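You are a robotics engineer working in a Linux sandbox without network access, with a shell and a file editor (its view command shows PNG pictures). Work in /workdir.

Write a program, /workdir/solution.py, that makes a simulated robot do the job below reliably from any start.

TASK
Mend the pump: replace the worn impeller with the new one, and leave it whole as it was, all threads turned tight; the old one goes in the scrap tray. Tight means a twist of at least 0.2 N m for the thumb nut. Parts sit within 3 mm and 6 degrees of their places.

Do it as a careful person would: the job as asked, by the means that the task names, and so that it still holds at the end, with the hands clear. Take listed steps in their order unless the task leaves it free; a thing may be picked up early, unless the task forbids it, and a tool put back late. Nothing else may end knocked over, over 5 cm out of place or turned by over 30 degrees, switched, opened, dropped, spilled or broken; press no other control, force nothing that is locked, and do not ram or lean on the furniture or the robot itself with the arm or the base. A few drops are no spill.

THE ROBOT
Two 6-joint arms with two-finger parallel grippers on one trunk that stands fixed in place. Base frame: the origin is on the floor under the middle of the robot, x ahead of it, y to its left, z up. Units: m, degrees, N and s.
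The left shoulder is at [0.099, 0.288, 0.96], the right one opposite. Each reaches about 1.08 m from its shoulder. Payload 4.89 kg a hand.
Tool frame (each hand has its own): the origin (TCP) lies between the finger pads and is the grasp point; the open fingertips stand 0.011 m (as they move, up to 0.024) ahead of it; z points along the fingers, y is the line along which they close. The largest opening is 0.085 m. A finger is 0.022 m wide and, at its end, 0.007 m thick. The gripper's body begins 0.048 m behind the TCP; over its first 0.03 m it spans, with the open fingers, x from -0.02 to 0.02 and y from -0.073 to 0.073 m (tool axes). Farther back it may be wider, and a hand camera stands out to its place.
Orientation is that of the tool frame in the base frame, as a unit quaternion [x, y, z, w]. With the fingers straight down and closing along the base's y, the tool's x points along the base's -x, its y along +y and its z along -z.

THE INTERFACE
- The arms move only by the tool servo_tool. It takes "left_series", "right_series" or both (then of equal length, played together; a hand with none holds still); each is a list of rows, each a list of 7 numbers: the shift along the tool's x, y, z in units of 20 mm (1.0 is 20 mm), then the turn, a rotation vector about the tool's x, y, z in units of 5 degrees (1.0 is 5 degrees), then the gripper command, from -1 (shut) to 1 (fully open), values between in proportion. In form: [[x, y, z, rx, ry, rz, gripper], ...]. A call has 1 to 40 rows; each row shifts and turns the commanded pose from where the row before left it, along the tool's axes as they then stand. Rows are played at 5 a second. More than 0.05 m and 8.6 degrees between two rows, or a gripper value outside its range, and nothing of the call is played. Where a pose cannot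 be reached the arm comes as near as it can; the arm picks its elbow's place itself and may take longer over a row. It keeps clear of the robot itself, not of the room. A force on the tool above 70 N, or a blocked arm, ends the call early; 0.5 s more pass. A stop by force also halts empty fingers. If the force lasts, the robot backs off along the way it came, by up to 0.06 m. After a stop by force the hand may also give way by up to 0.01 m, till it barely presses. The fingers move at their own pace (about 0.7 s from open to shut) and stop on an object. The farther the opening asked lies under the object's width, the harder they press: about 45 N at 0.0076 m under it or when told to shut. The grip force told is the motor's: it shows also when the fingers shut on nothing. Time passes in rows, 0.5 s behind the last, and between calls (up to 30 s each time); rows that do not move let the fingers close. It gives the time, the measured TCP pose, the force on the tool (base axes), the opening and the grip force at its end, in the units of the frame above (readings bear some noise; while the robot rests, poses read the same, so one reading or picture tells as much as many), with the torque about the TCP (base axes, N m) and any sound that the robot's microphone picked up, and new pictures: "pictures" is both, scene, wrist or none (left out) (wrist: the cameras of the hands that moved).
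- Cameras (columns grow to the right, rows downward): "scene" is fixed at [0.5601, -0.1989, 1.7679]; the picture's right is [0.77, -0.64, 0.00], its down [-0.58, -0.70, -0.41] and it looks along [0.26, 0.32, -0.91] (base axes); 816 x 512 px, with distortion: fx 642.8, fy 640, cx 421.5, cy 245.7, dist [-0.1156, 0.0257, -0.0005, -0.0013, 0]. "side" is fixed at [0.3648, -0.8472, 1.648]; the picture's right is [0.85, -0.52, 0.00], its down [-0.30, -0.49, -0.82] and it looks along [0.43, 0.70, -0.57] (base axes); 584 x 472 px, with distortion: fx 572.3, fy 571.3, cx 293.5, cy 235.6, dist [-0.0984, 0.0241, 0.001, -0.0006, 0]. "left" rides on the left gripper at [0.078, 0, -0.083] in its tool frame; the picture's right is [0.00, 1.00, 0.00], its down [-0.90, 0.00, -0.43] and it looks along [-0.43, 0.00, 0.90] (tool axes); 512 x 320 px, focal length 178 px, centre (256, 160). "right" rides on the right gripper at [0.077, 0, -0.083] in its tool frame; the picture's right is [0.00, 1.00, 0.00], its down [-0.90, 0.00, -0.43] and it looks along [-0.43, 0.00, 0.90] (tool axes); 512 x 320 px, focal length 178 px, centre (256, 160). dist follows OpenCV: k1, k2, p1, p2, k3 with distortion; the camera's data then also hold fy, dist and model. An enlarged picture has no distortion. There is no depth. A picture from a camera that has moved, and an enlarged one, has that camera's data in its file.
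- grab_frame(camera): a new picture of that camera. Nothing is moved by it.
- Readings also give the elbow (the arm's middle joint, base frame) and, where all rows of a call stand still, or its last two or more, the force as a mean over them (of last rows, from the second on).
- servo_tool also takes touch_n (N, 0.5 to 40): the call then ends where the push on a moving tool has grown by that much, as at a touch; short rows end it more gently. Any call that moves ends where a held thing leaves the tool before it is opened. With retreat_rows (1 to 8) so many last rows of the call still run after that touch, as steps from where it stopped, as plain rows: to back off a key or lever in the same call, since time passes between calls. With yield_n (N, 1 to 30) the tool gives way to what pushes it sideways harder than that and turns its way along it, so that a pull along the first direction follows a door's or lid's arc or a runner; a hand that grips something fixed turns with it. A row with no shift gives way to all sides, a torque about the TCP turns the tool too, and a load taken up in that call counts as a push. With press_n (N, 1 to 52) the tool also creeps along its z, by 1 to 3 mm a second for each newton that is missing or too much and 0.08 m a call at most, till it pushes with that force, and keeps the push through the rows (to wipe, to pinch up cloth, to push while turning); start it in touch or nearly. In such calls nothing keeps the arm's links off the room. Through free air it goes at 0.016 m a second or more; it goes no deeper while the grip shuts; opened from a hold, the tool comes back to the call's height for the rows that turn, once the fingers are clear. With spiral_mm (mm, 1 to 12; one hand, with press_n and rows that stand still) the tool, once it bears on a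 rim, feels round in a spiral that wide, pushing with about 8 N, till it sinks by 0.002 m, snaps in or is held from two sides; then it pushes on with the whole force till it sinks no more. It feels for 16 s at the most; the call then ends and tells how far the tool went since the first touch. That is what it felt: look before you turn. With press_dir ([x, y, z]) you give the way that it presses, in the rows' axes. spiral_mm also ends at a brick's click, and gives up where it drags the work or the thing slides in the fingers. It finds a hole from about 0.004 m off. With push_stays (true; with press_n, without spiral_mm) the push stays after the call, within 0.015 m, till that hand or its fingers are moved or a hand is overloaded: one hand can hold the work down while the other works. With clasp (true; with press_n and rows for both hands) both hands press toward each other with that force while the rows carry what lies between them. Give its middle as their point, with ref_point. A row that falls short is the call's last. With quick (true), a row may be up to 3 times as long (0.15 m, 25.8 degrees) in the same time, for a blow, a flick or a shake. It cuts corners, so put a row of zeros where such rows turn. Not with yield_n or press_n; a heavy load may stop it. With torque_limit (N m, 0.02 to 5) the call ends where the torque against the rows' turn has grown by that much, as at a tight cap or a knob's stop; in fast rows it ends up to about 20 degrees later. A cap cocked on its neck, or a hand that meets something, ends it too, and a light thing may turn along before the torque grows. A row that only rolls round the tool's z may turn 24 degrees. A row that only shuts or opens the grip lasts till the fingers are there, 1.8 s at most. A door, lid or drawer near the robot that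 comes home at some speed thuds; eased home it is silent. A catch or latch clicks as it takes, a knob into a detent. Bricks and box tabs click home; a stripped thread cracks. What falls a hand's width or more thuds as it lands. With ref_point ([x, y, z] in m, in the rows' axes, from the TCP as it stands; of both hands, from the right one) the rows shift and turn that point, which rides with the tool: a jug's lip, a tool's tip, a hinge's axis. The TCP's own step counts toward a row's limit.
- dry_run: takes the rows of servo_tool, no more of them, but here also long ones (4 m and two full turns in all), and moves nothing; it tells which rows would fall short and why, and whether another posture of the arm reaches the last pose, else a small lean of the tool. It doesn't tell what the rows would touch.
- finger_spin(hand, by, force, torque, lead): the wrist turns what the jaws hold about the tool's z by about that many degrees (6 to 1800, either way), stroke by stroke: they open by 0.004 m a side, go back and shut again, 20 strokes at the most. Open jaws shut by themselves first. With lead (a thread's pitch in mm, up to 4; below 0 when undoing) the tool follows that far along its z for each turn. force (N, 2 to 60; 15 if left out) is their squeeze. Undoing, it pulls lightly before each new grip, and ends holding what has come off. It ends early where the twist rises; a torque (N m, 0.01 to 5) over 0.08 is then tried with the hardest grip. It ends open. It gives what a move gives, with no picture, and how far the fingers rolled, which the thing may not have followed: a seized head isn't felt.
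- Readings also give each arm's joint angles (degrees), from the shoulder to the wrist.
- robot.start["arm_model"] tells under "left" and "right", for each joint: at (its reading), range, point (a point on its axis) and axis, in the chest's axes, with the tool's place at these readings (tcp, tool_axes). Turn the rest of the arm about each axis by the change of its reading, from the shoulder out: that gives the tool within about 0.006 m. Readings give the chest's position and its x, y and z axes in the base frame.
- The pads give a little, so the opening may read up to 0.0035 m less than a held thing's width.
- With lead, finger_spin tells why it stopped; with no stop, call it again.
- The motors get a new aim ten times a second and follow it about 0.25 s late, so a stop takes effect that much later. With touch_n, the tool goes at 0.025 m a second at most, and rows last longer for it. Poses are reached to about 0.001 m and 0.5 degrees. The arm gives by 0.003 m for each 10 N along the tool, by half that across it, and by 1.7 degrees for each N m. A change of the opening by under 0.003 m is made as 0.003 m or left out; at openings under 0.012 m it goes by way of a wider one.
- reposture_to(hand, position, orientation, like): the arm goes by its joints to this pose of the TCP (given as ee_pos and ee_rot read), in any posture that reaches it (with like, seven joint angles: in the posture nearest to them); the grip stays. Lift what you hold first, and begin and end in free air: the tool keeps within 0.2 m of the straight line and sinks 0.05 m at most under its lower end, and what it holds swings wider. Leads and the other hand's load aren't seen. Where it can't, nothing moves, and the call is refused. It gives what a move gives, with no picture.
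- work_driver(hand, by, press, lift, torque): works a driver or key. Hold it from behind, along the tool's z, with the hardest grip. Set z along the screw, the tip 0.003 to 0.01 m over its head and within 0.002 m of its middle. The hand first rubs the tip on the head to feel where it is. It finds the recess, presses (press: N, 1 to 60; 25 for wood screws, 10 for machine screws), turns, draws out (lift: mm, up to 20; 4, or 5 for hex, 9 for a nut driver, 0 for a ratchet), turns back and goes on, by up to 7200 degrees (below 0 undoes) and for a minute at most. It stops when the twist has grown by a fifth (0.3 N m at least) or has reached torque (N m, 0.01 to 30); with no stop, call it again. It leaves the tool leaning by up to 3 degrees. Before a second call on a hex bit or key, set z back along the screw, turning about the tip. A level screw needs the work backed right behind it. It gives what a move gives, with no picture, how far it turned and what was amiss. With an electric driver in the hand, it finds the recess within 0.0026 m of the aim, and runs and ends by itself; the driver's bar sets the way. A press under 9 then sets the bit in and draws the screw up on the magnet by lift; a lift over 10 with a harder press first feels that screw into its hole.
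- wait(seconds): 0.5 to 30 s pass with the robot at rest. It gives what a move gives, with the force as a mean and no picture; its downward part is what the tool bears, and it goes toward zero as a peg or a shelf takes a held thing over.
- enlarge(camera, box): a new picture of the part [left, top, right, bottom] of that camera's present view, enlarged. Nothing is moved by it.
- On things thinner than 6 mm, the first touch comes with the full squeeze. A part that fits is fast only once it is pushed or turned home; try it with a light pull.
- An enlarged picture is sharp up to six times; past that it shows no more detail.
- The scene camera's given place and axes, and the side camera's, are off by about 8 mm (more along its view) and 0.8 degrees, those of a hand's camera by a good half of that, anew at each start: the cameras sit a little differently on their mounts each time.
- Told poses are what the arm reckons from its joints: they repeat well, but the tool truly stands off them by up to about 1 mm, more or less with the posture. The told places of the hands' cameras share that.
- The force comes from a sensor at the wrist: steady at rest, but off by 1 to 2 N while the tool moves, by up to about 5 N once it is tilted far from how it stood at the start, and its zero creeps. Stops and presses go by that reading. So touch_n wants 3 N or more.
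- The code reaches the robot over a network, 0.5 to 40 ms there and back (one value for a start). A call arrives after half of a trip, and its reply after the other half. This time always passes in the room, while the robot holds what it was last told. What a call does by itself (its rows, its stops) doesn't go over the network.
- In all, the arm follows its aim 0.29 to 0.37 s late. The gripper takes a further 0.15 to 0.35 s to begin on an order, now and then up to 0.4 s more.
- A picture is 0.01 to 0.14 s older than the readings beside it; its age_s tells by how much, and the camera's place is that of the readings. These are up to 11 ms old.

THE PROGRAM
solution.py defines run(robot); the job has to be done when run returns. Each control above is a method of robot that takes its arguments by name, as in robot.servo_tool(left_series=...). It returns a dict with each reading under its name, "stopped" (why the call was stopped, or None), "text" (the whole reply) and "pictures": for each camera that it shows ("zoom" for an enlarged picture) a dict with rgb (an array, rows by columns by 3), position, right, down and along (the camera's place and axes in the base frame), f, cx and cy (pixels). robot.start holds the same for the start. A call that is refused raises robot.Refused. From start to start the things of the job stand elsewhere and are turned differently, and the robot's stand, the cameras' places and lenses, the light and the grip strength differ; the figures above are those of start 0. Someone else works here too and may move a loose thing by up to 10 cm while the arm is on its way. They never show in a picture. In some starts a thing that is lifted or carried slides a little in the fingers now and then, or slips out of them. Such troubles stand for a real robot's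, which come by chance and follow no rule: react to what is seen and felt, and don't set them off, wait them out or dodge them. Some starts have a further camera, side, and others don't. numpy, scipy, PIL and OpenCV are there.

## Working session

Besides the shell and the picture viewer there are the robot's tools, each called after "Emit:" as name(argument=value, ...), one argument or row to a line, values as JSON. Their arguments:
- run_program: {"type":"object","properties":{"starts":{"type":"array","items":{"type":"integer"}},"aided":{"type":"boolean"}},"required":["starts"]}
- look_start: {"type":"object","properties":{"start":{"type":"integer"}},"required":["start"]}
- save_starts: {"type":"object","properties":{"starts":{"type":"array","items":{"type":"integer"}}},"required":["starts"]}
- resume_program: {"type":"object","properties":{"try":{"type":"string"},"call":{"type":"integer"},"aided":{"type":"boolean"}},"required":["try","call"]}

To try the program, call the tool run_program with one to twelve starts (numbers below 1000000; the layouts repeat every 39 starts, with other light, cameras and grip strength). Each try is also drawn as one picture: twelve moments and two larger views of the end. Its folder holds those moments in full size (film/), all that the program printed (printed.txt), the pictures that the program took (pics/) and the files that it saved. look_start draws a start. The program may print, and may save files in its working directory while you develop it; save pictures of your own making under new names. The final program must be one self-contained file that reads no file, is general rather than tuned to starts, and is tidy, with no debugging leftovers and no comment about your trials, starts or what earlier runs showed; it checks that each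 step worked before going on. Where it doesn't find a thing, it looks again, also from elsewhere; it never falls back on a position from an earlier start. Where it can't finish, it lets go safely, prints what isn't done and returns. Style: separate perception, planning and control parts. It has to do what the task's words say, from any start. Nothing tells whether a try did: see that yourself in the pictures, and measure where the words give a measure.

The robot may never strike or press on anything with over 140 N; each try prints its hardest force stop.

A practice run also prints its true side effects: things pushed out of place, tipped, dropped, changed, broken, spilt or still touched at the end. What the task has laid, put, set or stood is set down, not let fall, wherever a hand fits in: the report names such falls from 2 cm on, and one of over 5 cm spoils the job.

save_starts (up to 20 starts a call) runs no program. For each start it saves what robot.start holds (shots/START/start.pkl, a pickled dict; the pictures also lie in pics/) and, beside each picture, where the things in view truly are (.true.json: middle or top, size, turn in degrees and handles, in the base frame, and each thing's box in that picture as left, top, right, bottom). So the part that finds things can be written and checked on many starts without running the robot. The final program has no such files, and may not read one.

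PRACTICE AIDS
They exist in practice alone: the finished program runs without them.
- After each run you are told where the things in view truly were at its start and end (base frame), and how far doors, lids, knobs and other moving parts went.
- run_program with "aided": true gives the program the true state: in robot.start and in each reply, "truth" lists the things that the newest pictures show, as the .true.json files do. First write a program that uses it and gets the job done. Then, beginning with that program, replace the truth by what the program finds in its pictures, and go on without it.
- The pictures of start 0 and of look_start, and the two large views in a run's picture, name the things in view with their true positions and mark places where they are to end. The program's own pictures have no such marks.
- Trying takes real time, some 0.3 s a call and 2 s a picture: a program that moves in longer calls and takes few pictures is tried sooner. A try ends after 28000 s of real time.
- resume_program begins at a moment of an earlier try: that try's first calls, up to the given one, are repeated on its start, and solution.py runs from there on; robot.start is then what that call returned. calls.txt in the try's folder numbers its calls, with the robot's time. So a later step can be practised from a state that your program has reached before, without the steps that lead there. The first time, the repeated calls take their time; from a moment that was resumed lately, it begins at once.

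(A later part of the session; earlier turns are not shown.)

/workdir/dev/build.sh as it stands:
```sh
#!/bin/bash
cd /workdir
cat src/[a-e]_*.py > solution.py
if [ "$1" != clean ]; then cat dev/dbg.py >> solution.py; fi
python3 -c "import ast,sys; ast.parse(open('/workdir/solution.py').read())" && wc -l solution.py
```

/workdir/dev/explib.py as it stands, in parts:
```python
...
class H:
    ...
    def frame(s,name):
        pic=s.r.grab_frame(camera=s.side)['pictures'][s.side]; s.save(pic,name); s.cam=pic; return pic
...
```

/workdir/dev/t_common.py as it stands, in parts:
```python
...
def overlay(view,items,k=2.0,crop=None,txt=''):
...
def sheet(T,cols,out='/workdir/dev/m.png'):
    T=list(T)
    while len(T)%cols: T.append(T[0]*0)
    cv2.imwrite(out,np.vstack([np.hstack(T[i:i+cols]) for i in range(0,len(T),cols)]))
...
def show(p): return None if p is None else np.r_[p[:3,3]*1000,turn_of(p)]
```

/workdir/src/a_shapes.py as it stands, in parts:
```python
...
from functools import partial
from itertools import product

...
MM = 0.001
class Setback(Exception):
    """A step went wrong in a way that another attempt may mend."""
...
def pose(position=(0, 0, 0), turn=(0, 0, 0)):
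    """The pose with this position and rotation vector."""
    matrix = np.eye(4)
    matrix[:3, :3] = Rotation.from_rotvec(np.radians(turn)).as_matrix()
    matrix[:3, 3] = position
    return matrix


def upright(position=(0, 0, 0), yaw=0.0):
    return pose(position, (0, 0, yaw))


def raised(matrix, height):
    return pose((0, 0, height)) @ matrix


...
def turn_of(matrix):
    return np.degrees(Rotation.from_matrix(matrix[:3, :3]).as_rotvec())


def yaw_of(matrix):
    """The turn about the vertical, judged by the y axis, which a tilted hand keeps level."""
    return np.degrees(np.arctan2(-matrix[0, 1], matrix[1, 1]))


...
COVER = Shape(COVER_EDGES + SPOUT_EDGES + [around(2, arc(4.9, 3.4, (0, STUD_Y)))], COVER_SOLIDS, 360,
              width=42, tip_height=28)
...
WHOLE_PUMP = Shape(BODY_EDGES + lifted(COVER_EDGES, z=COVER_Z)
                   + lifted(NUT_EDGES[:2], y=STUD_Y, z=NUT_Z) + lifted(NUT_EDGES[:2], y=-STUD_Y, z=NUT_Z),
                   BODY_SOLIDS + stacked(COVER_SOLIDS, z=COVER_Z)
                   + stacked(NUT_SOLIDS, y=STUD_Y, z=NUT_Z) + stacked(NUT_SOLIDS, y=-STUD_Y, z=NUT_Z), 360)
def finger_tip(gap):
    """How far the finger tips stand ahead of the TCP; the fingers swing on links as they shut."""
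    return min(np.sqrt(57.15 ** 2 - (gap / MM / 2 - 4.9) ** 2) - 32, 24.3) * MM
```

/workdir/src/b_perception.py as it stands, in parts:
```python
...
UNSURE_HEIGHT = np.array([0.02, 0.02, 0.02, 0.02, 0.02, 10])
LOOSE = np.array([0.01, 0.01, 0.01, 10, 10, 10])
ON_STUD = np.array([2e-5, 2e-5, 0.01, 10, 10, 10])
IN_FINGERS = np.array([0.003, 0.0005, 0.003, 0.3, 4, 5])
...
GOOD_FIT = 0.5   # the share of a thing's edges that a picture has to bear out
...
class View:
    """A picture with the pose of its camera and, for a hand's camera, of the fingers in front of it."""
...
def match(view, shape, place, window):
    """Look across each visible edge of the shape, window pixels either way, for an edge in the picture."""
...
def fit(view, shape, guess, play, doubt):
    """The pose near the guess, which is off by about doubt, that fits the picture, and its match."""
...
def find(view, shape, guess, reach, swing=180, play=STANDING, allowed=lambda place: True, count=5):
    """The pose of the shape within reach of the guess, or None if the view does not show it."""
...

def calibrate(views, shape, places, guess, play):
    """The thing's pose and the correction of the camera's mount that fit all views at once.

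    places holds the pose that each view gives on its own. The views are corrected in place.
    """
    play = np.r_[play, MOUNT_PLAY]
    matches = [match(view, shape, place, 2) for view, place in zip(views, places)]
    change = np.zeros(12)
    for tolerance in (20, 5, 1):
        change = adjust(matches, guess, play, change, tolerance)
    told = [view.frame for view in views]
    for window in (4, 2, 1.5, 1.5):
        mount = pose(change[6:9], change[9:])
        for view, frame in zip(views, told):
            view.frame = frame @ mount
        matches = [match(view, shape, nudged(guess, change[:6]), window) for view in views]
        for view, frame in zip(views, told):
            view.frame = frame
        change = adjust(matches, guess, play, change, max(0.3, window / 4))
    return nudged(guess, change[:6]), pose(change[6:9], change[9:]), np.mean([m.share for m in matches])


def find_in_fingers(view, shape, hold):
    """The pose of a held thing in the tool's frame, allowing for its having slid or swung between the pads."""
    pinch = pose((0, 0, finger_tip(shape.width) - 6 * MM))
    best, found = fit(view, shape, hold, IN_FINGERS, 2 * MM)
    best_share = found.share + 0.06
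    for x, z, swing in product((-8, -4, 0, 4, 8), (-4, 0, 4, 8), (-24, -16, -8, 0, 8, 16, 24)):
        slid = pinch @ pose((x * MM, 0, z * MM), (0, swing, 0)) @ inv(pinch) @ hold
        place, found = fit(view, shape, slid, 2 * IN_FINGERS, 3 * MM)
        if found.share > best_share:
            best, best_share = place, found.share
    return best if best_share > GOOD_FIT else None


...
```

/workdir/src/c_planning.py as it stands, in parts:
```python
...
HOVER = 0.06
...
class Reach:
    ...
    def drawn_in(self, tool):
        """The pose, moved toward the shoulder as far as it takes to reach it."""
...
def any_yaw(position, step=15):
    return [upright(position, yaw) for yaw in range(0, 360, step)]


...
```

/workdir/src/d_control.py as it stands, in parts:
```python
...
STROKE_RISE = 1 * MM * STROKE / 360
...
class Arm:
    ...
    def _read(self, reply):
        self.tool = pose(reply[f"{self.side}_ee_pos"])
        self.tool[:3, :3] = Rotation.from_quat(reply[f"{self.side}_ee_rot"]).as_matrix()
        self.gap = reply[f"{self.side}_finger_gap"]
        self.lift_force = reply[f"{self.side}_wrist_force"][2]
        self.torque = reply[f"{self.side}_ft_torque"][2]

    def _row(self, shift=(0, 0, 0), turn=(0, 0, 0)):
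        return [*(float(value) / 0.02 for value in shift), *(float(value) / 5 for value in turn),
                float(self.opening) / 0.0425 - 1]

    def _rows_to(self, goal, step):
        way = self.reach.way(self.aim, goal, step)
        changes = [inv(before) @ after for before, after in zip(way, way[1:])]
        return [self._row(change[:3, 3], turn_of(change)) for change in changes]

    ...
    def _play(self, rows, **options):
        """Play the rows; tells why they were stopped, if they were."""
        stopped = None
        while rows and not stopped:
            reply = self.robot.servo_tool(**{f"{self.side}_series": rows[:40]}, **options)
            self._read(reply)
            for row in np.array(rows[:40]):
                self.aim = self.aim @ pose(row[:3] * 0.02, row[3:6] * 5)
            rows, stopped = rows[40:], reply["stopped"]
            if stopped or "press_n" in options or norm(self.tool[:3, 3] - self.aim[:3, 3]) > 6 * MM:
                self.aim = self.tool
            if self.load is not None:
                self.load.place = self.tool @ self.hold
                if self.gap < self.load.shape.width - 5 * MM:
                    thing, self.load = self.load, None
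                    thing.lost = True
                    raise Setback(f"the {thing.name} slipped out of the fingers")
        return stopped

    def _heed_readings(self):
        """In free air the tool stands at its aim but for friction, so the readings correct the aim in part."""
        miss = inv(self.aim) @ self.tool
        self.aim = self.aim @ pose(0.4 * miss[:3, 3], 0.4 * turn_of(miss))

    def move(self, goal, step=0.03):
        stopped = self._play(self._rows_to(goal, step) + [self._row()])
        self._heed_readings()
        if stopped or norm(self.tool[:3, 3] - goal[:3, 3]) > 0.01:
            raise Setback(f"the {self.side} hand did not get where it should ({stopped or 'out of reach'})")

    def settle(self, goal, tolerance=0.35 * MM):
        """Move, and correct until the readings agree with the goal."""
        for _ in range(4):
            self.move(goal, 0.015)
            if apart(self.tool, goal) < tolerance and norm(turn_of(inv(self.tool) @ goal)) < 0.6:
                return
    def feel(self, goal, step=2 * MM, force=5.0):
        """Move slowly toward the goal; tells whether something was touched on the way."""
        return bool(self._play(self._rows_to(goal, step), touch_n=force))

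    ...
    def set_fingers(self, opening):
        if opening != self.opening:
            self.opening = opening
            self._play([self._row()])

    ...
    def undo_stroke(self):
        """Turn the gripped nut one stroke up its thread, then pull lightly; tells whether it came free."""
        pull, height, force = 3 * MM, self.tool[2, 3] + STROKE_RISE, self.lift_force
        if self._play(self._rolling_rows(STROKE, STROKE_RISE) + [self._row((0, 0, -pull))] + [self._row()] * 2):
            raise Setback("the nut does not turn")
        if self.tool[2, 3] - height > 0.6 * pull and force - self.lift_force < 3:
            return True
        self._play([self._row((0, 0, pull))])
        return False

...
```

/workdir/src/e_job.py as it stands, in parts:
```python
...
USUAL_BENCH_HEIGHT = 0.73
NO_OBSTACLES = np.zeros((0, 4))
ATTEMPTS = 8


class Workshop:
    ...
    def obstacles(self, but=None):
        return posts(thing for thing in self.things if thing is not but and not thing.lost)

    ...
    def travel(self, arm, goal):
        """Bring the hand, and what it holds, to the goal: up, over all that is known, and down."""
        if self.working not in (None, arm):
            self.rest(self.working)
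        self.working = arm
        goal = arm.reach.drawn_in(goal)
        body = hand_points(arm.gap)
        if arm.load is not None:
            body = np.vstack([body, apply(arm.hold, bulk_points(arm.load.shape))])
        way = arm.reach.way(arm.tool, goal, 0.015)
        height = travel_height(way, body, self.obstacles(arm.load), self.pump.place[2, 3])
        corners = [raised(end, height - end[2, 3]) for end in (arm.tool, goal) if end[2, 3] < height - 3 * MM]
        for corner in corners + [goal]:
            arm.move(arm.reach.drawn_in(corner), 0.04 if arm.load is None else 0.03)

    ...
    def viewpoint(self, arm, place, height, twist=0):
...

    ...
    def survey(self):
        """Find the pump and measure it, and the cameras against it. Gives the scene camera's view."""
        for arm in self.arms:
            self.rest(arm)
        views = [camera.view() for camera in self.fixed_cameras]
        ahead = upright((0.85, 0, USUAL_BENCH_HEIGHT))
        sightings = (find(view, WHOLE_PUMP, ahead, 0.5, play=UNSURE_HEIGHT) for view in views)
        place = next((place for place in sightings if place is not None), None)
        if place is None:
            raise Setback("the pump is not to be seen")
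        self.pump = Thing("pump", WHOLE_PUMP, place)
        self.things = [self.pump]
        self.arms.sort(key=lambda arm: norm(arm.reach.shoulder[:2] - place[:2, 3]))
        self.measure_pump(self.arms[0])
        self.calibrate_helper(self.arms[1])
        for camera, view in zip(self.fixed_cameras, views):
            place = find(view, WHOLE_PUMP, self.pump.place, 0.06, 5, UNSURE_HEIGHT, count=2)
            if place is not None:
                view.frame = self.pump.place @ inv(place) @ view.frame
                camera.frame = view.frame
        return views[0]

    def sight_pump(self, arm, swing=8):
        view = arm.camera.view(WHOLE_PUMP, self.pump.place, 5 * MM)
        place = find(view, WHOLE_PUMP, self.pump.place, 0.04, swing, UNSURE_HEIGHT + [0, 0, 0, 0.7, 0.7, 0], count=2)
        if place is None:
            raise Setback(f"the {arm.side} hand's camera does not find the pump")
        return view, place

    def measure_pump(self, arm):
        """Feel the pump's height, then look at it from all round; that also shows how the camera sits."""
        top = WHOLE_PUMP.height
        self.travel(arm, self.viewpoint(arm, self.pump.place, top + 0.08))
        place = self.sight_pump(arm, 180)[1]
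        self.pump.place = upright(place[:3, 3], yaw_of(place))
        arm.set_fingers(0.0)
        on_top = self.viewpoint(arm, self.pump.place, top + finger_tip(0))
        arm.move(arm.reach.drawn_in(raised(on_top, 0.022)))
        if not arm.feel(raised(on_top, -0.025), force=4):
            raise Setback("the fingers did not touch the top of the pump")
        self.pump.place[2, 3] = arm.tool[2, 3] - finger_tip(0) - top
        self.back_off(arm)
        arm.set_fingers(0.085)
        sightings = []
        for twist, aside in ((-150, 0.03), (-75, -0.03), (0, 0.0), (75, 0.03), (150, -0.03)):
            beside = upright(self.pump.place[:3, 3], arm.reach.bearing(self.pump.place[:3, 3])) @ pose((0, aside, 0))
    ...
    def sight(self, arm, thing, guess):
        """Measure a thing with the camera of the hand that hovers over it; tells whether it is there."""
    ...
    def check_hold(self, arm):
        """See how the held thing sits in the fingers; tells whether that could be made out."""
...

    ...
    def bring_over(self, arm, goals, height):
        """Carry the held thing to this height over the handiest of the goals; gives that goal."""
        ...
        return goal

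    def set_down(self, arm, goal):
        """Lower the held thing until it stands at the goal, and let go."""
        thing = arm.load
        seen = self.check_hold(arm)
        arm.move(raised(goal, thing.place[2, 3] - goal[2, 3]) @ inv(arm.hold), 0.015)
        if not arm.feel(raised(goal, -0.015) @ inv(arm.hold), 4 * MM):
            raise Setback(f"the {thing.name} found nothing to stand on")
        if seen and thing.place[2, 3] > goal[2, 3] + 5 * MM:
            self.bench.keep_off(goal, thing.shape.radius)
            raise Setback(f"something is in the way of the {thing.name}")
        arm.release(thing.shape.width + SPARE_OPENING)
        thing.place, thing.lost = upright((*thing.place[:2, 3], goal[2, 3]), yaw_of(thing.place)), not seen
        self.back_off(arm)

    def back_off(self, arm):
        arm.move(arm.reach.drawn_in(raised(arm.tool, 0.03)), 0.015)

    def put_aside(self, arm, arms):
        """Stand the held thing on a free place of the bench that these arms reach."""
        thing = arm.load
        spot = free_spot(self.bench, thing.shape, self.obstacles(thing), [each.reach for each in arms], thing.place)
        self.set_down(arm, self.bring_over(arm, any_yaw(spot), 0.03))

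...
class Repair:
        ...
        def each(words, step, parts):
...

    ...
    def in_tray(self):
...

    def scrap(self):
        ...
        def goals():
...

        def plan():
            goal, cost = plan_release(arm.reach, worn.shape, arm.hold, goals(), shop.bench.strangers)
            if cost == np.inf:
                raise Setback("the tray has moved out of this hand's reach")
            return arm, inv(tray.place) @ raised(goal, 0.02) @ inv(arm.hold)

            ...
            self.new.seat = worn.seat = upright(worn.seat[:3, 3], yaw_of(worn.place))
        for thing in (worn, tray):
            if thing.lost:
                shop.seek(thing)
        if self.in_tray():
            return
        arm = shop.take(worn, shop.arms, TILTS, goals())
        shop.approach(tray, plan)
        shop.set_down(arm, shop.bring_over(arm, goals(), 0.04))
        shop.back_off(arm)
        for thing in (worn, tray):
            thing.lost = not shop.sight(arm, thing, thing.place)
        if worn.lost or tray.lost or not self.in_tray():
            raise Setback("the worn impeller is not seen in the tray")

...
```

```bash
cd /workdir; python3 - <<'EOF'
import re
def sub(path, old, new):
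    s=open(path).read(); assert s.count(old)==1,(path,old,s.count(old)); open(path,'w').write(s.replace(old,new))
P='src/b_perception.py'; C='src/d_control.py'; J='src/e_job.py'
sub(P,'''    pinch = pose((0, 0, finger_tip(shape.width) - 6 * MM))
    best, found = fit(view, shape, hold, IN_FINGERS, 2 * MM)
    best_share = found.share + 0.06
    for x, z, swing in product((-8, -4, 0, 4, 8), (-4, 0, 4, 8), (-24, -16, -8, 0, 8, 16, 24)):
        slid = pinch @ pose((x * MM, 0, z * MM), (0, swing, 0)) @ inv(pinch) @ hold
        place, found = fit(view, shape, slid, 2 * IN_FINGERS, 3 * MM)
        if found.share > best_share:
            best, best_share = place, found.share
    return best if best_share > GOOD_FIT else None
''','''    def best_fits(starts, count):
        fits = [fit(view, shape, start, 2 * IN_FINGERS, 3 * MM) for start in starts]
        return sorted(fits, key=lambda each: -each[1].share)[:count]

    pinch = pose((0, 0, finger_tip(shape.width) - 6 * MM))
    slides = product((-8, -4, 0, 4, 8), (-4, 0, 4, 8), (-24, -16, -8, 0, 8, 16, 24))
    fits = best_fits([pinch @ pose((x * MM, 0, z * MM), (0, swing, 0)) @ inv(pinch) @ hold for x, z, swing in slides], 3)
    if shape.period:
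        starts = [hold] + [place for place, _ in fits]
        fits = best_fits([start @ upright(yaw=yaw) for start in starts for yaw in range(-30, 31, 5)], 1)
    place, found = fit(view, shape, hold, IN_FINGERS, 2 * MM)
    if fits[0][1].share > found.share + 0.06:
        place, found = fits[0]
    return place if found.share > GOOD_FIT else None
''')
sub(C,'''        self.lift_force = reply[f"{self.side}_wrist_force"][2]
''','''        self.force = np.array(reply[f"{self.side}_wrist_force"])
''')
sub(C,'''            if stopped or "press_n" in options or norm(self.tool[:3, 3] - self.aim[:3, 3]) > 6 * MM:
''','''            if stopped or "press_n" in options:
''')
sub(C,'''        miss = inv(self.aim) @ self.tool
        self.aim = self.aim @ pose(0.4 * miss[:3, 3], 0.4 * turn_of(miss))

    def move(self, goal, step=0.03):
        stopped = self._play(self._rows_to(goal, step) + [self._row()])
        self._heed_readings()
        if stopped or norm(self.tool[:3, 3] - goal[:3, 3]) > 0.01:
            raise Setback(f"the {self.side} hand did not get where it should ({stopped or 'out of reach'})")
''','''        miss = inv(self.aim) @ self.tool
        part = 0.4 if norm(miss[:3, 3]) < 4 * MM else 1.0
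        self.aim = self.aim @ pose(part * miss[:3, 3], part * turn_of(miss))

    def move(self, goal, step=0.03):
        for _ in range(2):
            stopped = self._play(self._rows_to(goal, step) + [self._row()])
            if stopped or norm(self.force) > 12:
                raise Setback(f"the {self.side} hand ran into something")
            self._heed_readings()
            if norm(self.tool[:3, 3] - goal[:3, 3]) < 6 * MM:
                return
        raise Setback(f"the {self.side} hand did not get where it should")
''')
sub(C,"self.tool[2, 3] + STROKE_RISE, self.lift_force","self.tool[2, 3] + STROKE_RISE, self.force[2]")
sub(C,"force - self.lift_force < 3","force - self.force[2] < 3")
sub(J,"for thing in self.things if thing is not but and not thing.lost)","for thing in self.things if thing is not but)")
sub(J,"self.obstacles(arm.load), self.pump.place[2, 3])","self.obstacles(arm.load), self.pump.place[2, 3] + TALLEST_PART - 0.015)")
sub(J,"ATTEMPTS = 8\n","TALLEST_PART = COVER.height\nATTEMPTS = 8\n")
EOF
cat > dev/t7.py <<'EOF'
from t_common import *
def load(f):
    d=pickle.load(open(f,'rb')); v=View.__new__(View); v.__dict__.update(d['view'])
    v.image=cv2.imdecode(v.image,1).astype(np.float32)
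    if v.load is not None: v.load=(globals()[v.load[0]],v.load[1])
    d['view']=v; d['shape']=globals()[d['shape']]; return d
if __name__=='__main__':
    T=[]
    for s in (2,4,12):
        d=load(glob.glob(f'/workdir/runs/011_start{s}/v008_*.pkl')[0]); print(s,show(d['guess']))
        best=None
        for rise in (0,10,-10,20,-20,30,-30,40,-40):
            t=time.time(); p=find(d['view'],WHOLE_PUMP,raised(d['guess'],rise*MM),0.05,180,UNSURE_HEIGHT+[0,0,0,.7,.7,0],count=2)
            print('  ',rise,show(p),p is not None and round(match(d['view'],WHOLE_PUMP,p,2.5).share,2),round(time.time()-t,1))
            if best is None: best=p
        T.append(cv2.resize(overlay(d['view'],[(WHOLE_PUMP,best)],1.5),(800,500)))
    d=load('/workdir/runs/011_start14/v136_019_held_COVER.pkl'); t=time.time()
    p=find_in_fingers(d['view'],COVER,d['guess']); print(np.r_[(p-d['guess'])[:3,3]*1000,turn_of(p@inv(d['guess']))],match(d['view'],COVER,p,2.5).share,time.time()-t)
    T.append(cv2.resize(overlay(d['view'],[(COVER,p)],1.5),(800,500)))
    sheet(T,2)
EOF
cd dev; python3 t7.py
```

```text
2 [829.03 170.81 701.3    0.    -0.    -0.38]
   0 None False 1.9
   10 [835.18 164.75 724.91  -0.51   0.28   0.15] 0.85 2.1
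   -10 None False 1.8
   20 [835.18 164.75 724.92  -0.51   0.28   0.15] 0.86 2.1
   -20 None False 2.0
   30 [835.17 164.75 724.92  -0.51   0.28   0.15] 0.86 2.0
   -30 None False 1.9
   40 None False 2.1
   -40 None False 1.7
4 [886.94 130.95 711.25   0.     0.    -0.47]
   0 None False 1.8
   10 [876.98 114.04 730.    -0.    -0.1    0.37] 0.84 1.8
   -10 None False 1.7
   20 [876.98 114.04 730.01  -0.01  -0.09   0.37] 0.84 1.8
   -20 None False 1.8
   30 None False 1.8
   -30 None False 2.0
   40 None False 1.9
   -40 None False 2.0
12 [820.08  53.41 739.2    0.     0.    -0.32]
   0 None False 2.1
   10 None False 1.8
   -10 [829.42  58.92 725.85  -0.62   0.43  -0.3 ] 0.82 2.0
   20 None False 1.9
   -20 [829.43  58.92 725.84  -0.62   0.44  -0.3 ] 0.81 2.0
   30 None False 2.0
   -30 [829.43  58.92 725.83  -0.62   0.44  -0.3 ] 0.82 2.0
   40 None False 1.8
   -40 None False 1.7
[-0.22  0.1   2.05  0.34 -2.33 -7.8 ] 0.7736625514403292 5.067388534545898
```

View /workdir/dev/m.png

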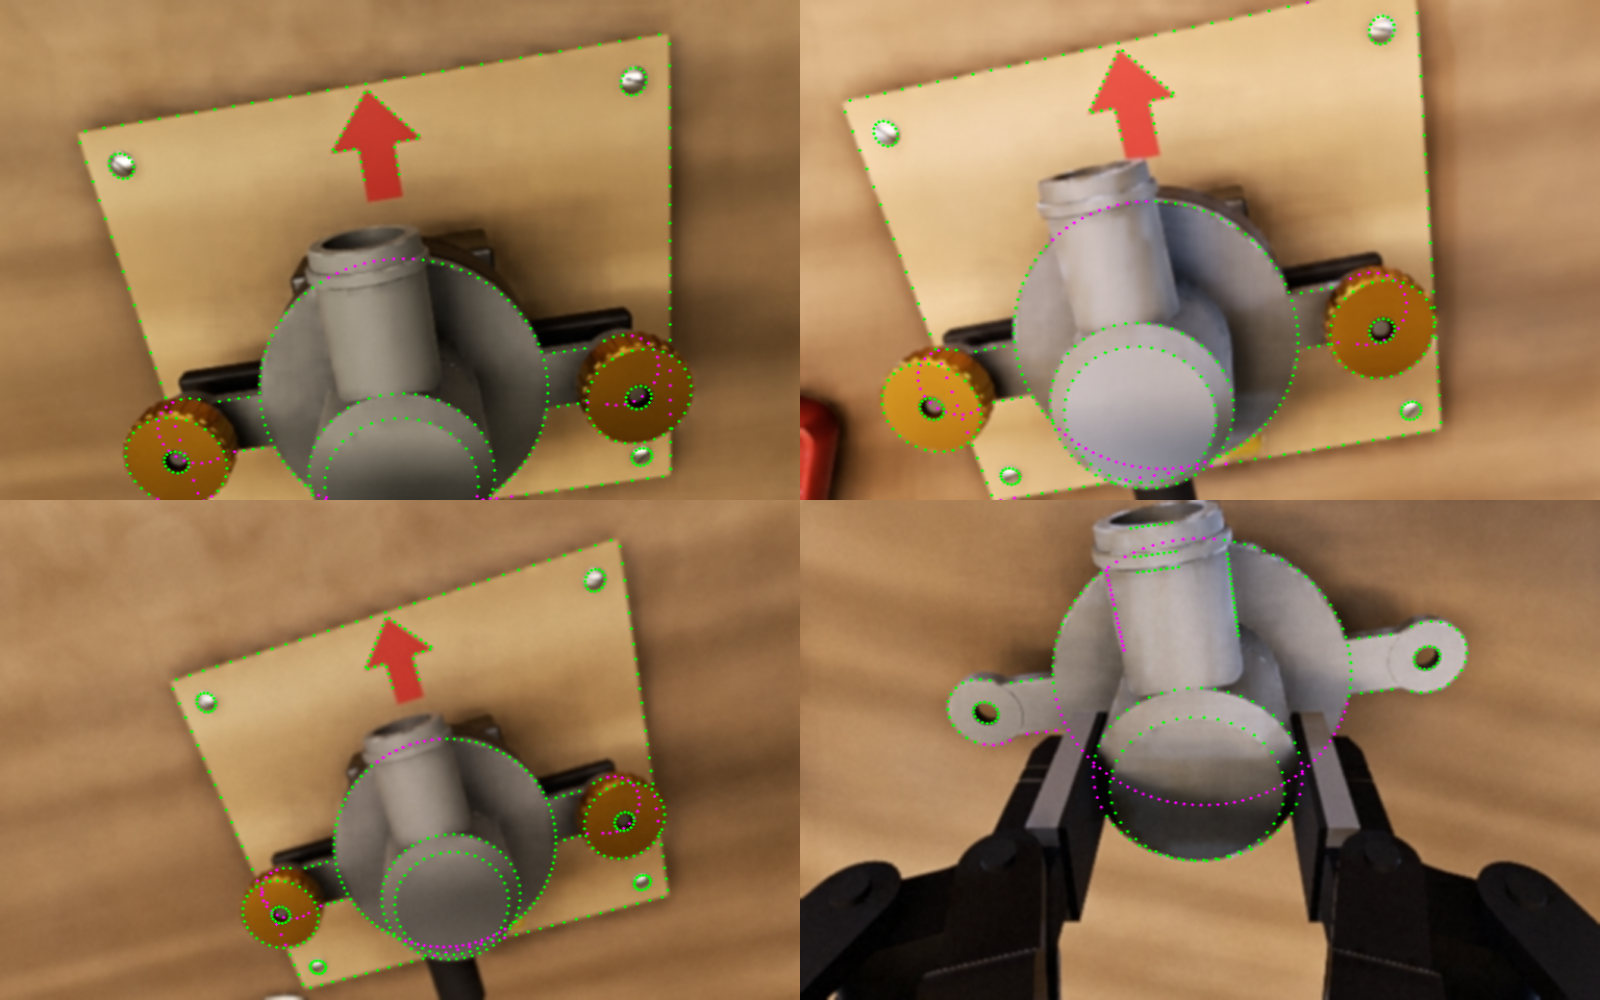

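```bash
cd /workdir; cat > dev/edit.py <<'EOF'
def sub(path, old, new):
    s=open(path).read(); assert s.count(old)==1,(path,old,s.count(old)); open(path,'w').write(s.replace(old,new))
A='/workdir/src/a_shapes.py'; P='/workdir/src/b_perception.py'; L='/workdir/src/c_planning.py'; C='/workdir/src/d_control.py'; J='/workdir/src/e_job.py'
EOF
cd dev; python3 - <<'EOF'
from edit import *
sub(P,'''def calibrate(views,''','''def find_pump(view, guess, reach):
    """The upright pose of the whole pump, of which even the height is known only roughly; or None."""
    step = 0.06 * norm(view.frame[:3, 3] - guess[:3, 3])
    for rise in (0, 1, -1, 2, -2, 3, -3):
        place = find(view, WHOLE_PUMP, raised(guess, rise * step), reach, play=UNSURE_VIEW, count=4)
        if place is not None:
            return upright(place[:3, 3], yaw_of(place))
    return None


def calibrate(views,''')
sub(P,'''LOOSE = np''','''UNSURE_VIEW = np.array([0.02, 0.02, 0.02, 0.7, 0.7, 10])
LOOSE = np''')
sub(J,'''        ahead = upright((0.85, 0, USUAL_BENCH_HEIGHT))
        sightings = (find(view, WHOLE_PUMP, ahead, 0.5, play=UNSURE_HEIGHT) for view in views)
        place = next((place for place in sightings if place is not None), None)
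        if place is None:
            raise Setback("the pump is not to be seen")
''','''        ahead = upright((0.85, 0, USUAL_BENCH_HEIGHT))
        for view in chain(views, (arm.camera.view() for arm in self.arms)):
            place = find_pump(view, ahead, 0.5)
            if place is not None:
                break
        else:
            raise Setback("the pump is not to be seen")
''')
sub(A,"from itertools import product","from itertools import chain, product")
sub(J,'''    def sight_pump(self, arm, swing=8):
        view = arm.camera.view(WHOLE_PUMP, self.pump.place, 5 * MM)
        place = find(view, WHOLE_PUMP, self.pump.place, 0.04, swing, UNSURE_HEIGHT + [0, 0, 0, 0.7, 0.7, 0], count=2)
        if place is None:
            raise Setback(f"the {arm.side} hand's camera does not find the pump")
        return view, place

    def measure_pump(self, arm):
        """Feel the pump's height, then look at it from all round; that also shows how the camera sits."""
        top = WHOLE_PUMP.height
        self.travel(arm, self.viewpoint(arm, self.pump.place, top + 0.08))
        place = self.sight_pump(arm, 180)[1]
        self.pump.place = upright(place[:3, 3], yaw_of(place))
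        arm.set_fingers(0.0)
        on_top = self.viewpoint(arm, self.pump.place, top + finger_tip(0))
        arm.move(arm.reach.drawn_in(raised(on_top, 0.022)))
        if not arm.feel(raised(on_top, -0.025), force=4):
            raise Setback("the fingers did not touch the top of the pump")
        self.pump.place[2, 3] = arm.tool[2, 3] - finger_tip(0) - top
        self.back_off(arm)
        arm.set_fingers(0.085)
        sightings = []
''','''    def feel_pump(self, arm):
        """Find the pump from close by, and learn its height by touching its top."""
        top = WHOLE_PUMP.height
        for twist in (0, -60, 60):
            self.travel(arm, self.viewpoint(arm, self.pump.place, top + 0.1, twist))
            place = find_pump(arm.camera.view(WHOLE_PUMP, self.pump.place, 0.03), self.pump.place, 0.06)
            if place is not None:
                break
        else:
            raise Setback("the pump is not to be seen from close by")
        self.pump.place = place
        arm.set_fingers(0.0)
        on_top = self.viewpoint(arm, place, top + finger_tip(0))
        arm.move(arm.reach.drawn_in(raised(on_top, 0.025)))
        if not arm.feel(raised(on_top, -0.025), force=4):
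            raise Setback("the fingers did not touch the top of the pump")
        self.pump.place[2, 3] = arm.tool[2, 3] - finger_tip(0) - top
        self.back_off(arm)
        arm.set_fingers(0.085)

    def sight_pump(self, arm):
        view = arm.camera.view(WHOLE_PUMP, self.pump.place, 5 * MM)
        place = find(view, WHOLE_PUMP, self.pump.place, 0.04, 8, UNSURE_VIEW, count=2)
        if place is None:
            raise Setback(f"the {arm.side} hand's camera does not find the pump")
        return view, place

    def measure_pump(self, arm):
        """Look at the pump from all round, which also shows how the hand's camera sits."""
        top, sightings = WHOLE_PUMP.height, []
''')
sub(J,'''        self.measure_pump(self.arms[0])
''','''        self.feel_pump(self.arms[0])
        self.measure_pump(self.arms[0])
''')
sub(J,'''    def set_down(self, arm, goal):
        """Lower the held thing until it stands at the goal, and let go."""
        thing = arm.load
        seen = self.check_hold(arm)
''','''    def set_down(self, arm, goals):
        """Lower the held thing until it stands at one of the goals, let go, and see how it stands."""
        thing = arm.load
        goal = self.bring_over(arm, goals, TALLEST_PART + 5 * MM)
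        seen = self.check_hold(arm)
''')
sub(J,'''        thing.place, thing.lost = upright((*thing.place[:2, 3], goal[2, 3]), yaw_of(thing.place)), not seen
        self.back_off(arm)

    def back_off(self, arm):
        arm.move(arm.reach.drawn_in(raised(arm.tool, 0.03)), 0.015)
''','''        thing.place = upright((*thing.place[:2, 3], goal[2, 3]), yaw_of(thing.place))
        self.back_off(arm, HOVER)
        if not self.sight(arm, thing, thing.place):
            thing.lost = True
            raise Setback(f"the {thing.name} does not stand where it was put")

    def back_off(self, arm, height=0.03):
        arm.move(arm.reach.drawn_in(raised(arm.tool, height)), 0.015)
''')
sub(J,"self.set_down(arm, self.bring_over(arm, any_yaw(spot), 0.03))","self.set_down(arm, any_yaw(spot))")
sub(J,'''        shop.set_down(arm, shop.bring_over(arm, goals(), 0.04))
        shop.back_off(arm)
        for thing in (worn, tray):
            thing.lost = not shop.sight(arm, thing, thing.place)
        if worn.lost or tray.lost or not self.in_tray():
''','''        shop.set_down(arm, goals())
        tray.lost = not shop.sight(arm, tray, tray.place)
        if tray.lost or not self.in_tray():
''')
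sub(J,"return arm, inv(tray.place) @ raised(goal, 0.02) @ inv(arm.hold)","return arm, inv(tray.place) @ goal @ inv(arm.hold)")
EOF
cd ..; sed -i 's/return arm, inv(tray.place) @ goal @ inv(arm.hold)/return arm, inv(tray.place) @ raised(goal, 0.02) @ inv(arm.hold)/' src/e_job.py; dev/build.sh
```

```text
1495 solution.py
```

Emit:
run_program(
  starts=[2,4,6,7,8,10,11,12,14,15,17,19],
  aided=true,
)

```text
start 2: the program ran to its end; ended at 846 s after 446 calls; force stops 0; side effects: none; picture: runs/012_start2/film.png
truly, at the start (base frame, m): new impeller middle [0.815, -0.114, 0.739], turned -163.0 degrees; pump cover middle [0.829, 0.16, 0.821], turned -90.0 degrees; thumb nut middle [0.835, 0.22, 0.809], turned -90.0 degrees; thumb nut middle [0.835, 0.1, 0.809], turned -90.0 degrees; scrap tray top [0.855, -0.28, 0.729], turned -90.0 degrees
truly, at the end (base frame, m): new impeller middle [0.835, 0.16, 0.791], turned -90.0 degrees; inlet plate middle [0.835, 0.16, 0.799], turned -90.0 degrees; pump cover middle [0.829, 0.159, 0.821], turned -90.0 degrees; thumb nut middle [0.835, 0.22, 0.81], turned -17.0 degrees; thumb nut middle [0.835, 0.1, 0.809], turned 170.0 degrees; worn impeller middle [0.855, -0.28, 0.743], turned -90.0 degrees; scrap tray top [0.855, -0.28, 0.729], turned -90.0 degrees
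800.6   0.    0.    0.1] share 0.89 (0.1s)
  #433 t824 l 1r  p[835.1 100.  890. ] yaw-13.1 lean0.2 j7 0 gap35.2 F[1.  0.9 0.3] Tz-0.030 tighten_nuts>tighten>reach_for_nut>set_fingers
  #434 t826 l 4r  p[835.5  99.7 850. ] yaw-13.1 lean0.2 j7 0 gap35.2 F[0.8 0.2 0.3] Tz-0.030 tighten_nuts>tighten>reach_for_nut>reach_down>settle>move
      miss [ 0.6  0.  -0.4] [0.1 0.1 0.1]
  #435 t828 l 6r {'touch_n': 5.0} p[835.8  99.6 830.4] yaw-13.1 lean0.2 j7 0 gap35.2 F[1.2 0.5 1.1] Tz-0.020 tighten_nuts>tighten>reach_for_nut>reach_down>feel
  #436 t829 l 5r  p[835.2 100.1 829.5] yaw76.8 lean0.1 j7 90 gap35.2 F[0.6 0.1 0.1] Tz-0.030 tighten_nuts>tighten>regrip_nut
      miss [-0.   0.2 -0.4] [ 0.1 -0.1  0. ]
  #437 t831 l 1r  p[835.1 100.1 829.7] yaw76.8 lean0.2 j7 90 gap26.2 F[ 1.6 -0.4  0.3] Tz-0.040 tighten_nuts>tighten>regrip_nut>shut_on>set_fingers
  #438 t832 l 38r {'torque_limit': 0.32} p[835.2 100.  829.7] yaw75.8 lean0.2 j7 89 gap26.2 F[-0.1  1.5  0.6] Tz-0.110 tighten_nuts>tighten>tighten STOP row 2 (left hand): torque
  #439 t833 l 1r  p[835.2  99.9 829.7] yaw75.8 lean0.2 j7 89 gap35.5 F[0.6 0.7 0.4] Tz-0.030 tighten_nuts>tighten>set_fingers
  #440 t834 l 3r  p[835.   99.6 859.6] yaw75.8 lean0.2 j7 89 gap35.5 F[ 0.5  0.5 -0.9] Tz-0.050 tighten_nuts>tighten>check_seated>back_off>move
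      miss [-0.2 -0.3 -0.1] [ 0.  0. -0.]
  #441 t836 l 2r  p[835.1  99.8 886.9] yaw75.8 lean0.2 j7 89 gap35.5 F[ 0.6  0.4 -0.5] Tz-0.040 tighten_nuts>tighten>check_seated>travel>move
      miss [ 0.1  0.2 -0.2] [-0. -0. -0.]
  #442 t839 l 13r  p[835.1  99.7 889.5] yaw-13.3 lean0.1 j7 0 gap35.5 F[0.6 1.3 0.4] Tz-0.030 tighten_nuts>tighten>check_seated>travel>move
      miss [-0.1 -0.2 -0.4] [-0.  -0.1 -0.1]
  #443 enlarge {'camera': 'left', 'box': [218, 134, 304, 187]} tighten_nuts>tighten>check_seated>view
    find NUT guess [835.2  99.9 800.6   0.   -0.    0.1] -> [834.7  99.9 800.9  -0.    0.4   0.1] share 0.95 (0.1s)
    check_seated NUT [-0.  -0.  -0.5  0.2 -0.3 -0. ] share 0.91
Done: tighten both nuts.
  #444 t840 l 1r  p[835.1  99.7 889.4] yaw-13.2 lean0.1 j7 0 gap44.5 F[0.6 1.5 0.1] Tz-0.030 leave>recover>set_fingers
  #445 t842 l 3r  p[834.9  99.5 919.5] yaw-13.2 lean0.1 j7 0 gap44.5 F[0.5 0.8 0. ] Tz-0.030 leave>recover>back_off>move
      miss [-0.2 -0.2  0.1] [-0.1 -0.1 -0. ]
  #446 t846 l 16r  p[ 478.7  518.1 1039.8] yaw31.6 lean0.1 j7 0 gap44.5 F[0.1 0.2 0.3] Tz-0.030 leave>rest>travel>move
      miss [-1.4 -1.9 -0.1] [ 0.  -0.1  0.1]
sim 845.5 real 1291 calls 446

start 4: the program ran to its end; ended at 791 s after 413 calls; force stops 0; side effects: none; picture: runs/012_start4/film.png
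truly, at the start (base frame, m): new impeller middle [0.781, -0.168, 0.739], turned -7.0 degrees; pump cover middle [0.879, 0.11, 0.821], turned -90.0 degrees; thumb nut middle [0.885, 0.17, 0.809], turned -90.0 degrees; thumb nut middle [0.885, 0.05, 0.809], turned -90.0 degrees; scrap tray top [0.926, -0.117, 0.729], turned 58.0 degrees
truly, at the end (base frame, m): new impeller middle [0.885, 0.11, 0.791], turned 0.0 degrees; pump cover middle [0.879, 0.109, 0.821], turned -90.0 degrees; thumb nut middle [0.885, 0.17, 0.81], turned -9.0 degrees; thumb nut middle [0.885, 0.05, 0.809], turned 160.0 degrees; worn impeller middle [0.926, -0.117, 0.743], turned -165.0 degrees; scrap tray top [0.926, -0.117, 0.729], turned 58.0 degrees
0.    0.   -0.2] share 0.82 (0.1s)
  #400 t770 l 1r  p[884.1  51.1 890.6] yaw-15.2 lean0.1 j7 0 gap35.1 F[-0.4  0.1  0.5] Tz0.010 tighten_nuts>tighten>reach_for_nut>set_fingers
  #401 t772 l 4r  p[885.4  50.3 851.5] yaw-15.2 lean0.1 j7 0 gap35.1 F[0.4 0.  0.9] Tz0.020 tighten_nuts>tighten>reach_for_nut>reach_down>settle>move
      miss [0.1 0.1 0.2] [-0.1 -0.   0.5]
  #402 t773 l 6r {'touch_n': 5.0} p[885.6  50.4 830.8] yaw-15.7 lean0.1 j7 -0 gap35.1 F[0.  0.  0.5] Tz0.030 tighten_nuts>tighten>reach_for_nut>reach_down>feel
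  #403 t775 l 5r  p[885.5  50.4 831. ] yaw74.2 lean0.1 j7 90 gap35.1 F[-0.5 -0.3  0.2] Tz0.000 tighten_nuts>tighten>regrip_nut
      miss [0.2 0.6 0.2] [ 0.1  0.1 -0.2]
  #404 t776 l 1r  p[885.4  50.4 831. ] yaw74.2 lean0.1 j7 90 gap26.5 F[-2.   0.8  1.9] Tz-0.030 tighten_nuts>tighten>regrip_nut>shut_on>set_fingers
  #405 t778 l 38r {'torque_limit': 0.32} p[885.4  50.2 831. ] yaw69.6 lean0.2 j7 85 gap26.0 F[-0.8  0.3  0.2] Tz-0.270 tighten_nuts>tighten>tighten STOP row 3 (left hand): torque
  #406 t779 l 1r  p[885.4  50.3 831. ] yaw70.2 lean0.2 j7 86 gap35.1 F[ 0.2  0.1 -0.1] Tz-0.010 tighten_nuts>tighten>set_fingers
  #407 t780 l 3r  p[885.7  50.3 861.1] yaw70.8 lean0.2 j7 86 gap35.1 F[ 0.  -0.6  0.1] Tz0.000 tighten_nuts>tighten>check_seated>back_off>move
      miss [ 0.3 -0.   0.1] [ 0.  -0.   0.6]
  #408 t781 l 2r  p[883.3  51.8 888.2] yaw71.3 lean0.2 j7 87 gap35.1 F[-0.6 -0.3  0.2] Tz0.000 tighten_nuts>tighten>check_seated>travel>move
      miss [0.3 0.3 0.2] [ 0.  -0.   0.5]
  #409 t784 l 12r  p[883.6  50.8 890.1] yaw-15.4 lean0.3 j7 0 gap35.1 F[-0.4  0.2  0.4] Tz0.000 tighten_nuts>tighten>check_seated>travel>move
      miss [ 0.1  0.2 -0.7] [-0.2  0.1  0.2]
  #410 enlarge {'camera': 'left', 'box': [216, 129, 302, 183]} tighten_nuts>tighten>check_seated>view
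    find NUT guess [885.3  49.8 801.5  -0.   -0.   -0.2] -> [883.9  50.  803.7  -0.3   2.3  -0.2] share 0.88 (0.1s)
    check_seated NUT [ 0.   0.   0.3 -0.   0.5 -0. ] share 0.85
Done: tighten both nuts.
  #411 t786 l 1r  p[883.5  50.8 890.2] yaw-15.4 lean0.3 j7 0 gap44.0 F[-0.1 -0.2  0.2] Tz0.010 leave>recover>set_fingers
  #412 t787 l 4r  p[876.9  53.1 920.5] yaw-15.4 lean0.3 j7 0 gap44.0 F[ 0.  -0.1 -0.1] Tz-0.010 leave>recover>back_off>move
      miss [-0.2 -0.6  0.3] [ 0. -0.  0.]
  #413 t791 l 17r  p[ 478.2  518.  1040. ] yaw31.6 lean0.2 j7 0 gap44.0 F[ 0.2 -0.4  0.2] Tz-0.020 leave>rest>travel>move
      miss [-2.  -1.9 -0.1] [0.2 0.1 0.1]
sim 791.1 real 1272 calls 413

start 6: the program ran to its end; ended at 779 s after 407 calls; force stops 0; side effects: none; picture: runs/012_start6/film.png
truly, at the start (base frame, m): new impeller middle [0.833, -0.07, 0.739], turned 75.0 degrees; pump cover middle [0.829, 0.11, 0.821], turned -90.0 degrees; thumb nut middle [0.835, 0.17, 0.809], turned -90.0 degrees; thumb nut middle [0.835, 0.05, 0.809], turned -90.0 degrees; scrap tray top [0.734, -0.229, 0.729], turned -105.0 degrees; scrap tray middle [0.734, -0.229, 0.737], turned -105.0 degrees
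truly, at the end (base frame, m): new impeller middle [0.835, 0.109, 0.791], turned 90.0 degrees; pump cover middle [0.829, 0.109, 0.821], turned -90.0 degrees; thumb nut middle [0.835, 0.17, 0.81], turned 18.0 degrees; thumb nut middle [0.835, 0.05, 0.809], turned 152.0 degrees; worn impeller middle [0.733, -0.229, 0.743], turned 179.0 degrees; scrap tray top [0.734, -0.229, 0.729], turned -105.0 degrees
6.6 lean0.0 j7 0 gap35.3 F[-0.1 -0.6 -0.1] Tz0.010 tighten_nuts>tighten>reach_for_nut>set_fingers
  #395 t758 l 4r  p[834.9  49.8 850.2] yaw-16.6 lean0.0 j7 0 gap35.3 F[-0.4 -0.7  0.4] Tz0.020 tighten_nuts>tighten>reach_for_nut>reach_down>settle>move
      miss [ 0.2  0.1 -0.2] [-0.  0.  0.]
  #396 t760 l 6r {'touch_n': 5.0} p[834.8  49.5 830. ] yaw-16.6 lean0.0 j7 0 gap35.3 F[-0.3 -0.6  0. ] Tz0.030 tighten_nuts>tighten>reach_for_nut>reach_down>feel
  #397 t762 l 5r  p[834.3  50.2 830. ] yaw73.7 lean0.3 j7 90 gap35.3 F[-0.3 -0.4  0.1] Tz0.020 tighten_nuts>tighten>regrip_nut
      miss [-0.5  0.5  0.1] [0.1 0.2 0.3]
  #398 t763 l 1r  p[834.9  49.4 830.1] yaw73.7 lean0.3 j7 90 gap26.9 F[-1.8  0.3  3. ] Tz0.020 tighten_nuts>tighten>regrip_nut>shut_on>set_fingers
  #399 t765 l 38r {'torque_limit': 0.32} p[835.   49.9 830. ] yaw61.8 lean0.1 j7 78 gap26.0 F[0.2 0.  0.4] Tz-0.300 tighten_nuts>tighten>tighten STOP row 4 (left hand): torque
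  #400 t766 l 1r  p[835.   49.9 830. ] yaw62.8 lean0.2 j7 79 gap35.3 F[-0.3 -0.3  0. ] Tz0.020 tighten_nuts>tighten>set_fingers
  #401 t768 l 3r  p[835.   49.8 860.1] yaw63.3 lean0.2 j7 80 gap35.3 F[-0.3 -0.6  0. ] Tz0.000 tighten_nuts>tighten>check_seated>back_off>move
      miss [-0.  -0.1  0.1] [ 0.  -0.   0.6]
  #402 t769 l 2r  p[835.3  49.7 887. ] yaw63.8 lean0.1 j7 80 gap35.3 F[-0.4 -0.5 -0.3] Tz0.000 tighten_nuts>tighten>check_seated>travel>move
      miss [ 0.3 -0.1 -0.1] [ 0.1 -0.1  0.4]
  #403 t772 l 12r  p[835.3  49.5 890.4] yaw-16.4 lean0.0 j7 0 gap35.3 F[-0.3 -0.1  0. ] Tz0.030 tighten_nuts>tighten>check_seated>travel>move
      miss [ 0.5 -0.2  0.5] [0.  0.  0.1]
  #404 enlarge {'camera': 'left', 'box': [215, 131, 301, 184]} tighten_nuts>tighten>check_seated>view
      truth thumb nut [0.835, 0.17, 0.81] yaw 18.0 tilt 0 foot [0.801, 0.818]
    find NUT guess [834.8  49.7 800.6  -0.    0.   -0.1] -> [833.6  49.8 801.8  -0.8   1.4  -0.1] share 0.92 (0.1s)
    check_seated NUT [-0.   0.  -0.4 -0.3  0.   0. ] share 0.83
Done: tighten both nuts.
  #405 t773 l 1r  p[835.3  49.5 890.3] yaw-16.4 lean0.0 j7 0 gap44.5 F[ 0.  -0.2  0.1] Tz0.030 leave>recover>set_fingers
  #406 t775 l 4r  p[835.2  49.5 920.7] yaw-16.4 lean0.0 j7 0 gap44.5 F[-0.1 -0.7 -0.2] Tz0.020 leave>recover>back_off>move
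      miss [-0.1  0.   0.4] [ 0. -0.  0.]
  #407 t779 l 17r  p[ 477.7  518.7 1040.2] yaw31.7 lean0.2 j7 0 gap44.5 F[ 0.5 -0.7 -0.1] Tz0.010 leave>rest>travel>move
      miss [-2.5 -1.3  0.5] [-0.2 -0.1  0.2]
sim 779.0 real 1247 calls 407

start 7: the program ran to its end; ended at 787 s after 405 calls; force stops 0; side effects: none; picture: runs/012_start7/film.png
truly, at the start (base frame, m): new impeller middle [0.676, -0.071, 0.739], turned 173.0 degrees; pump cover middle [0.829, 0.16, 0.821], turned -90.0 degrees; thumb nut middle [0.835, 0.22, 0.809], turned -90.0 degrees; thumb nut middle [0.835, 0.1, 0.809], turned -90.0 degrees; scrap tray top [0.855, -0.28, 0.729], turned -90.0 degrees
truly, at the end (base frame, m): new impeller middle [0.835, 0.16, 0.791], turned 180.0 degrees; pump cover middle [0.829, 0.159, 0.821], turned -90.0 degrees; thumb nut middle [0.835, 0.22, 0.81], turned -15.0 degrees; thumb nut middle [0.835, 0.1, 0.809], turned 168.0 degrees; worn impeller middle [0.853, -0.28, 0.743], turned -90.0 degrees; scrap tray top [0.855, -0.28, 0.729], turned -90.0 degrees
   0.    0.2] share 0.83 (0.1s)
  #392 t765 l 1r  p[835.8 100.7 889.5] yaw-13.0 lean0.1 j7 0 gap35.1 F[-0.1  1.  -0.5] Tz0.000 tighten_nuts>tighten>reach_for_nut>set_fingers
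  #393 t766 l 4r  p[835.  100.2 849.4] yaw-13.0 lean0.1 j7 0 gap35.1 F[0.3 1.2 0.4] Tz0.000 tighten_nuts>tighten>reach_for_nut>reach_down>settle>move
      miss [ 0.3 -0.4 -0.8] [ 0.1 -0.   0.2]
  #394 t768 l 6r {'touch_n': 5.0} p[834.7 100.8 829.6] yaw-13.0 lean0.1 j7 0 gap35.1 F[-0.4  0.7  0.1] Tz-0.010 tighten_nuts>tighten>reach_for_nut>reach_down>feel
  #395 t770 l 5r  p[835.5 100.9 829.7] yaw76.9 lean0.2 j7 90 gap35.1 F[-0.4  0.5 -0.3] Tz0.000 tighten_nuts>tighten>regrip_nut
      miss [0.4 0.2 0. ] [-0.2 -0.1  0.1]
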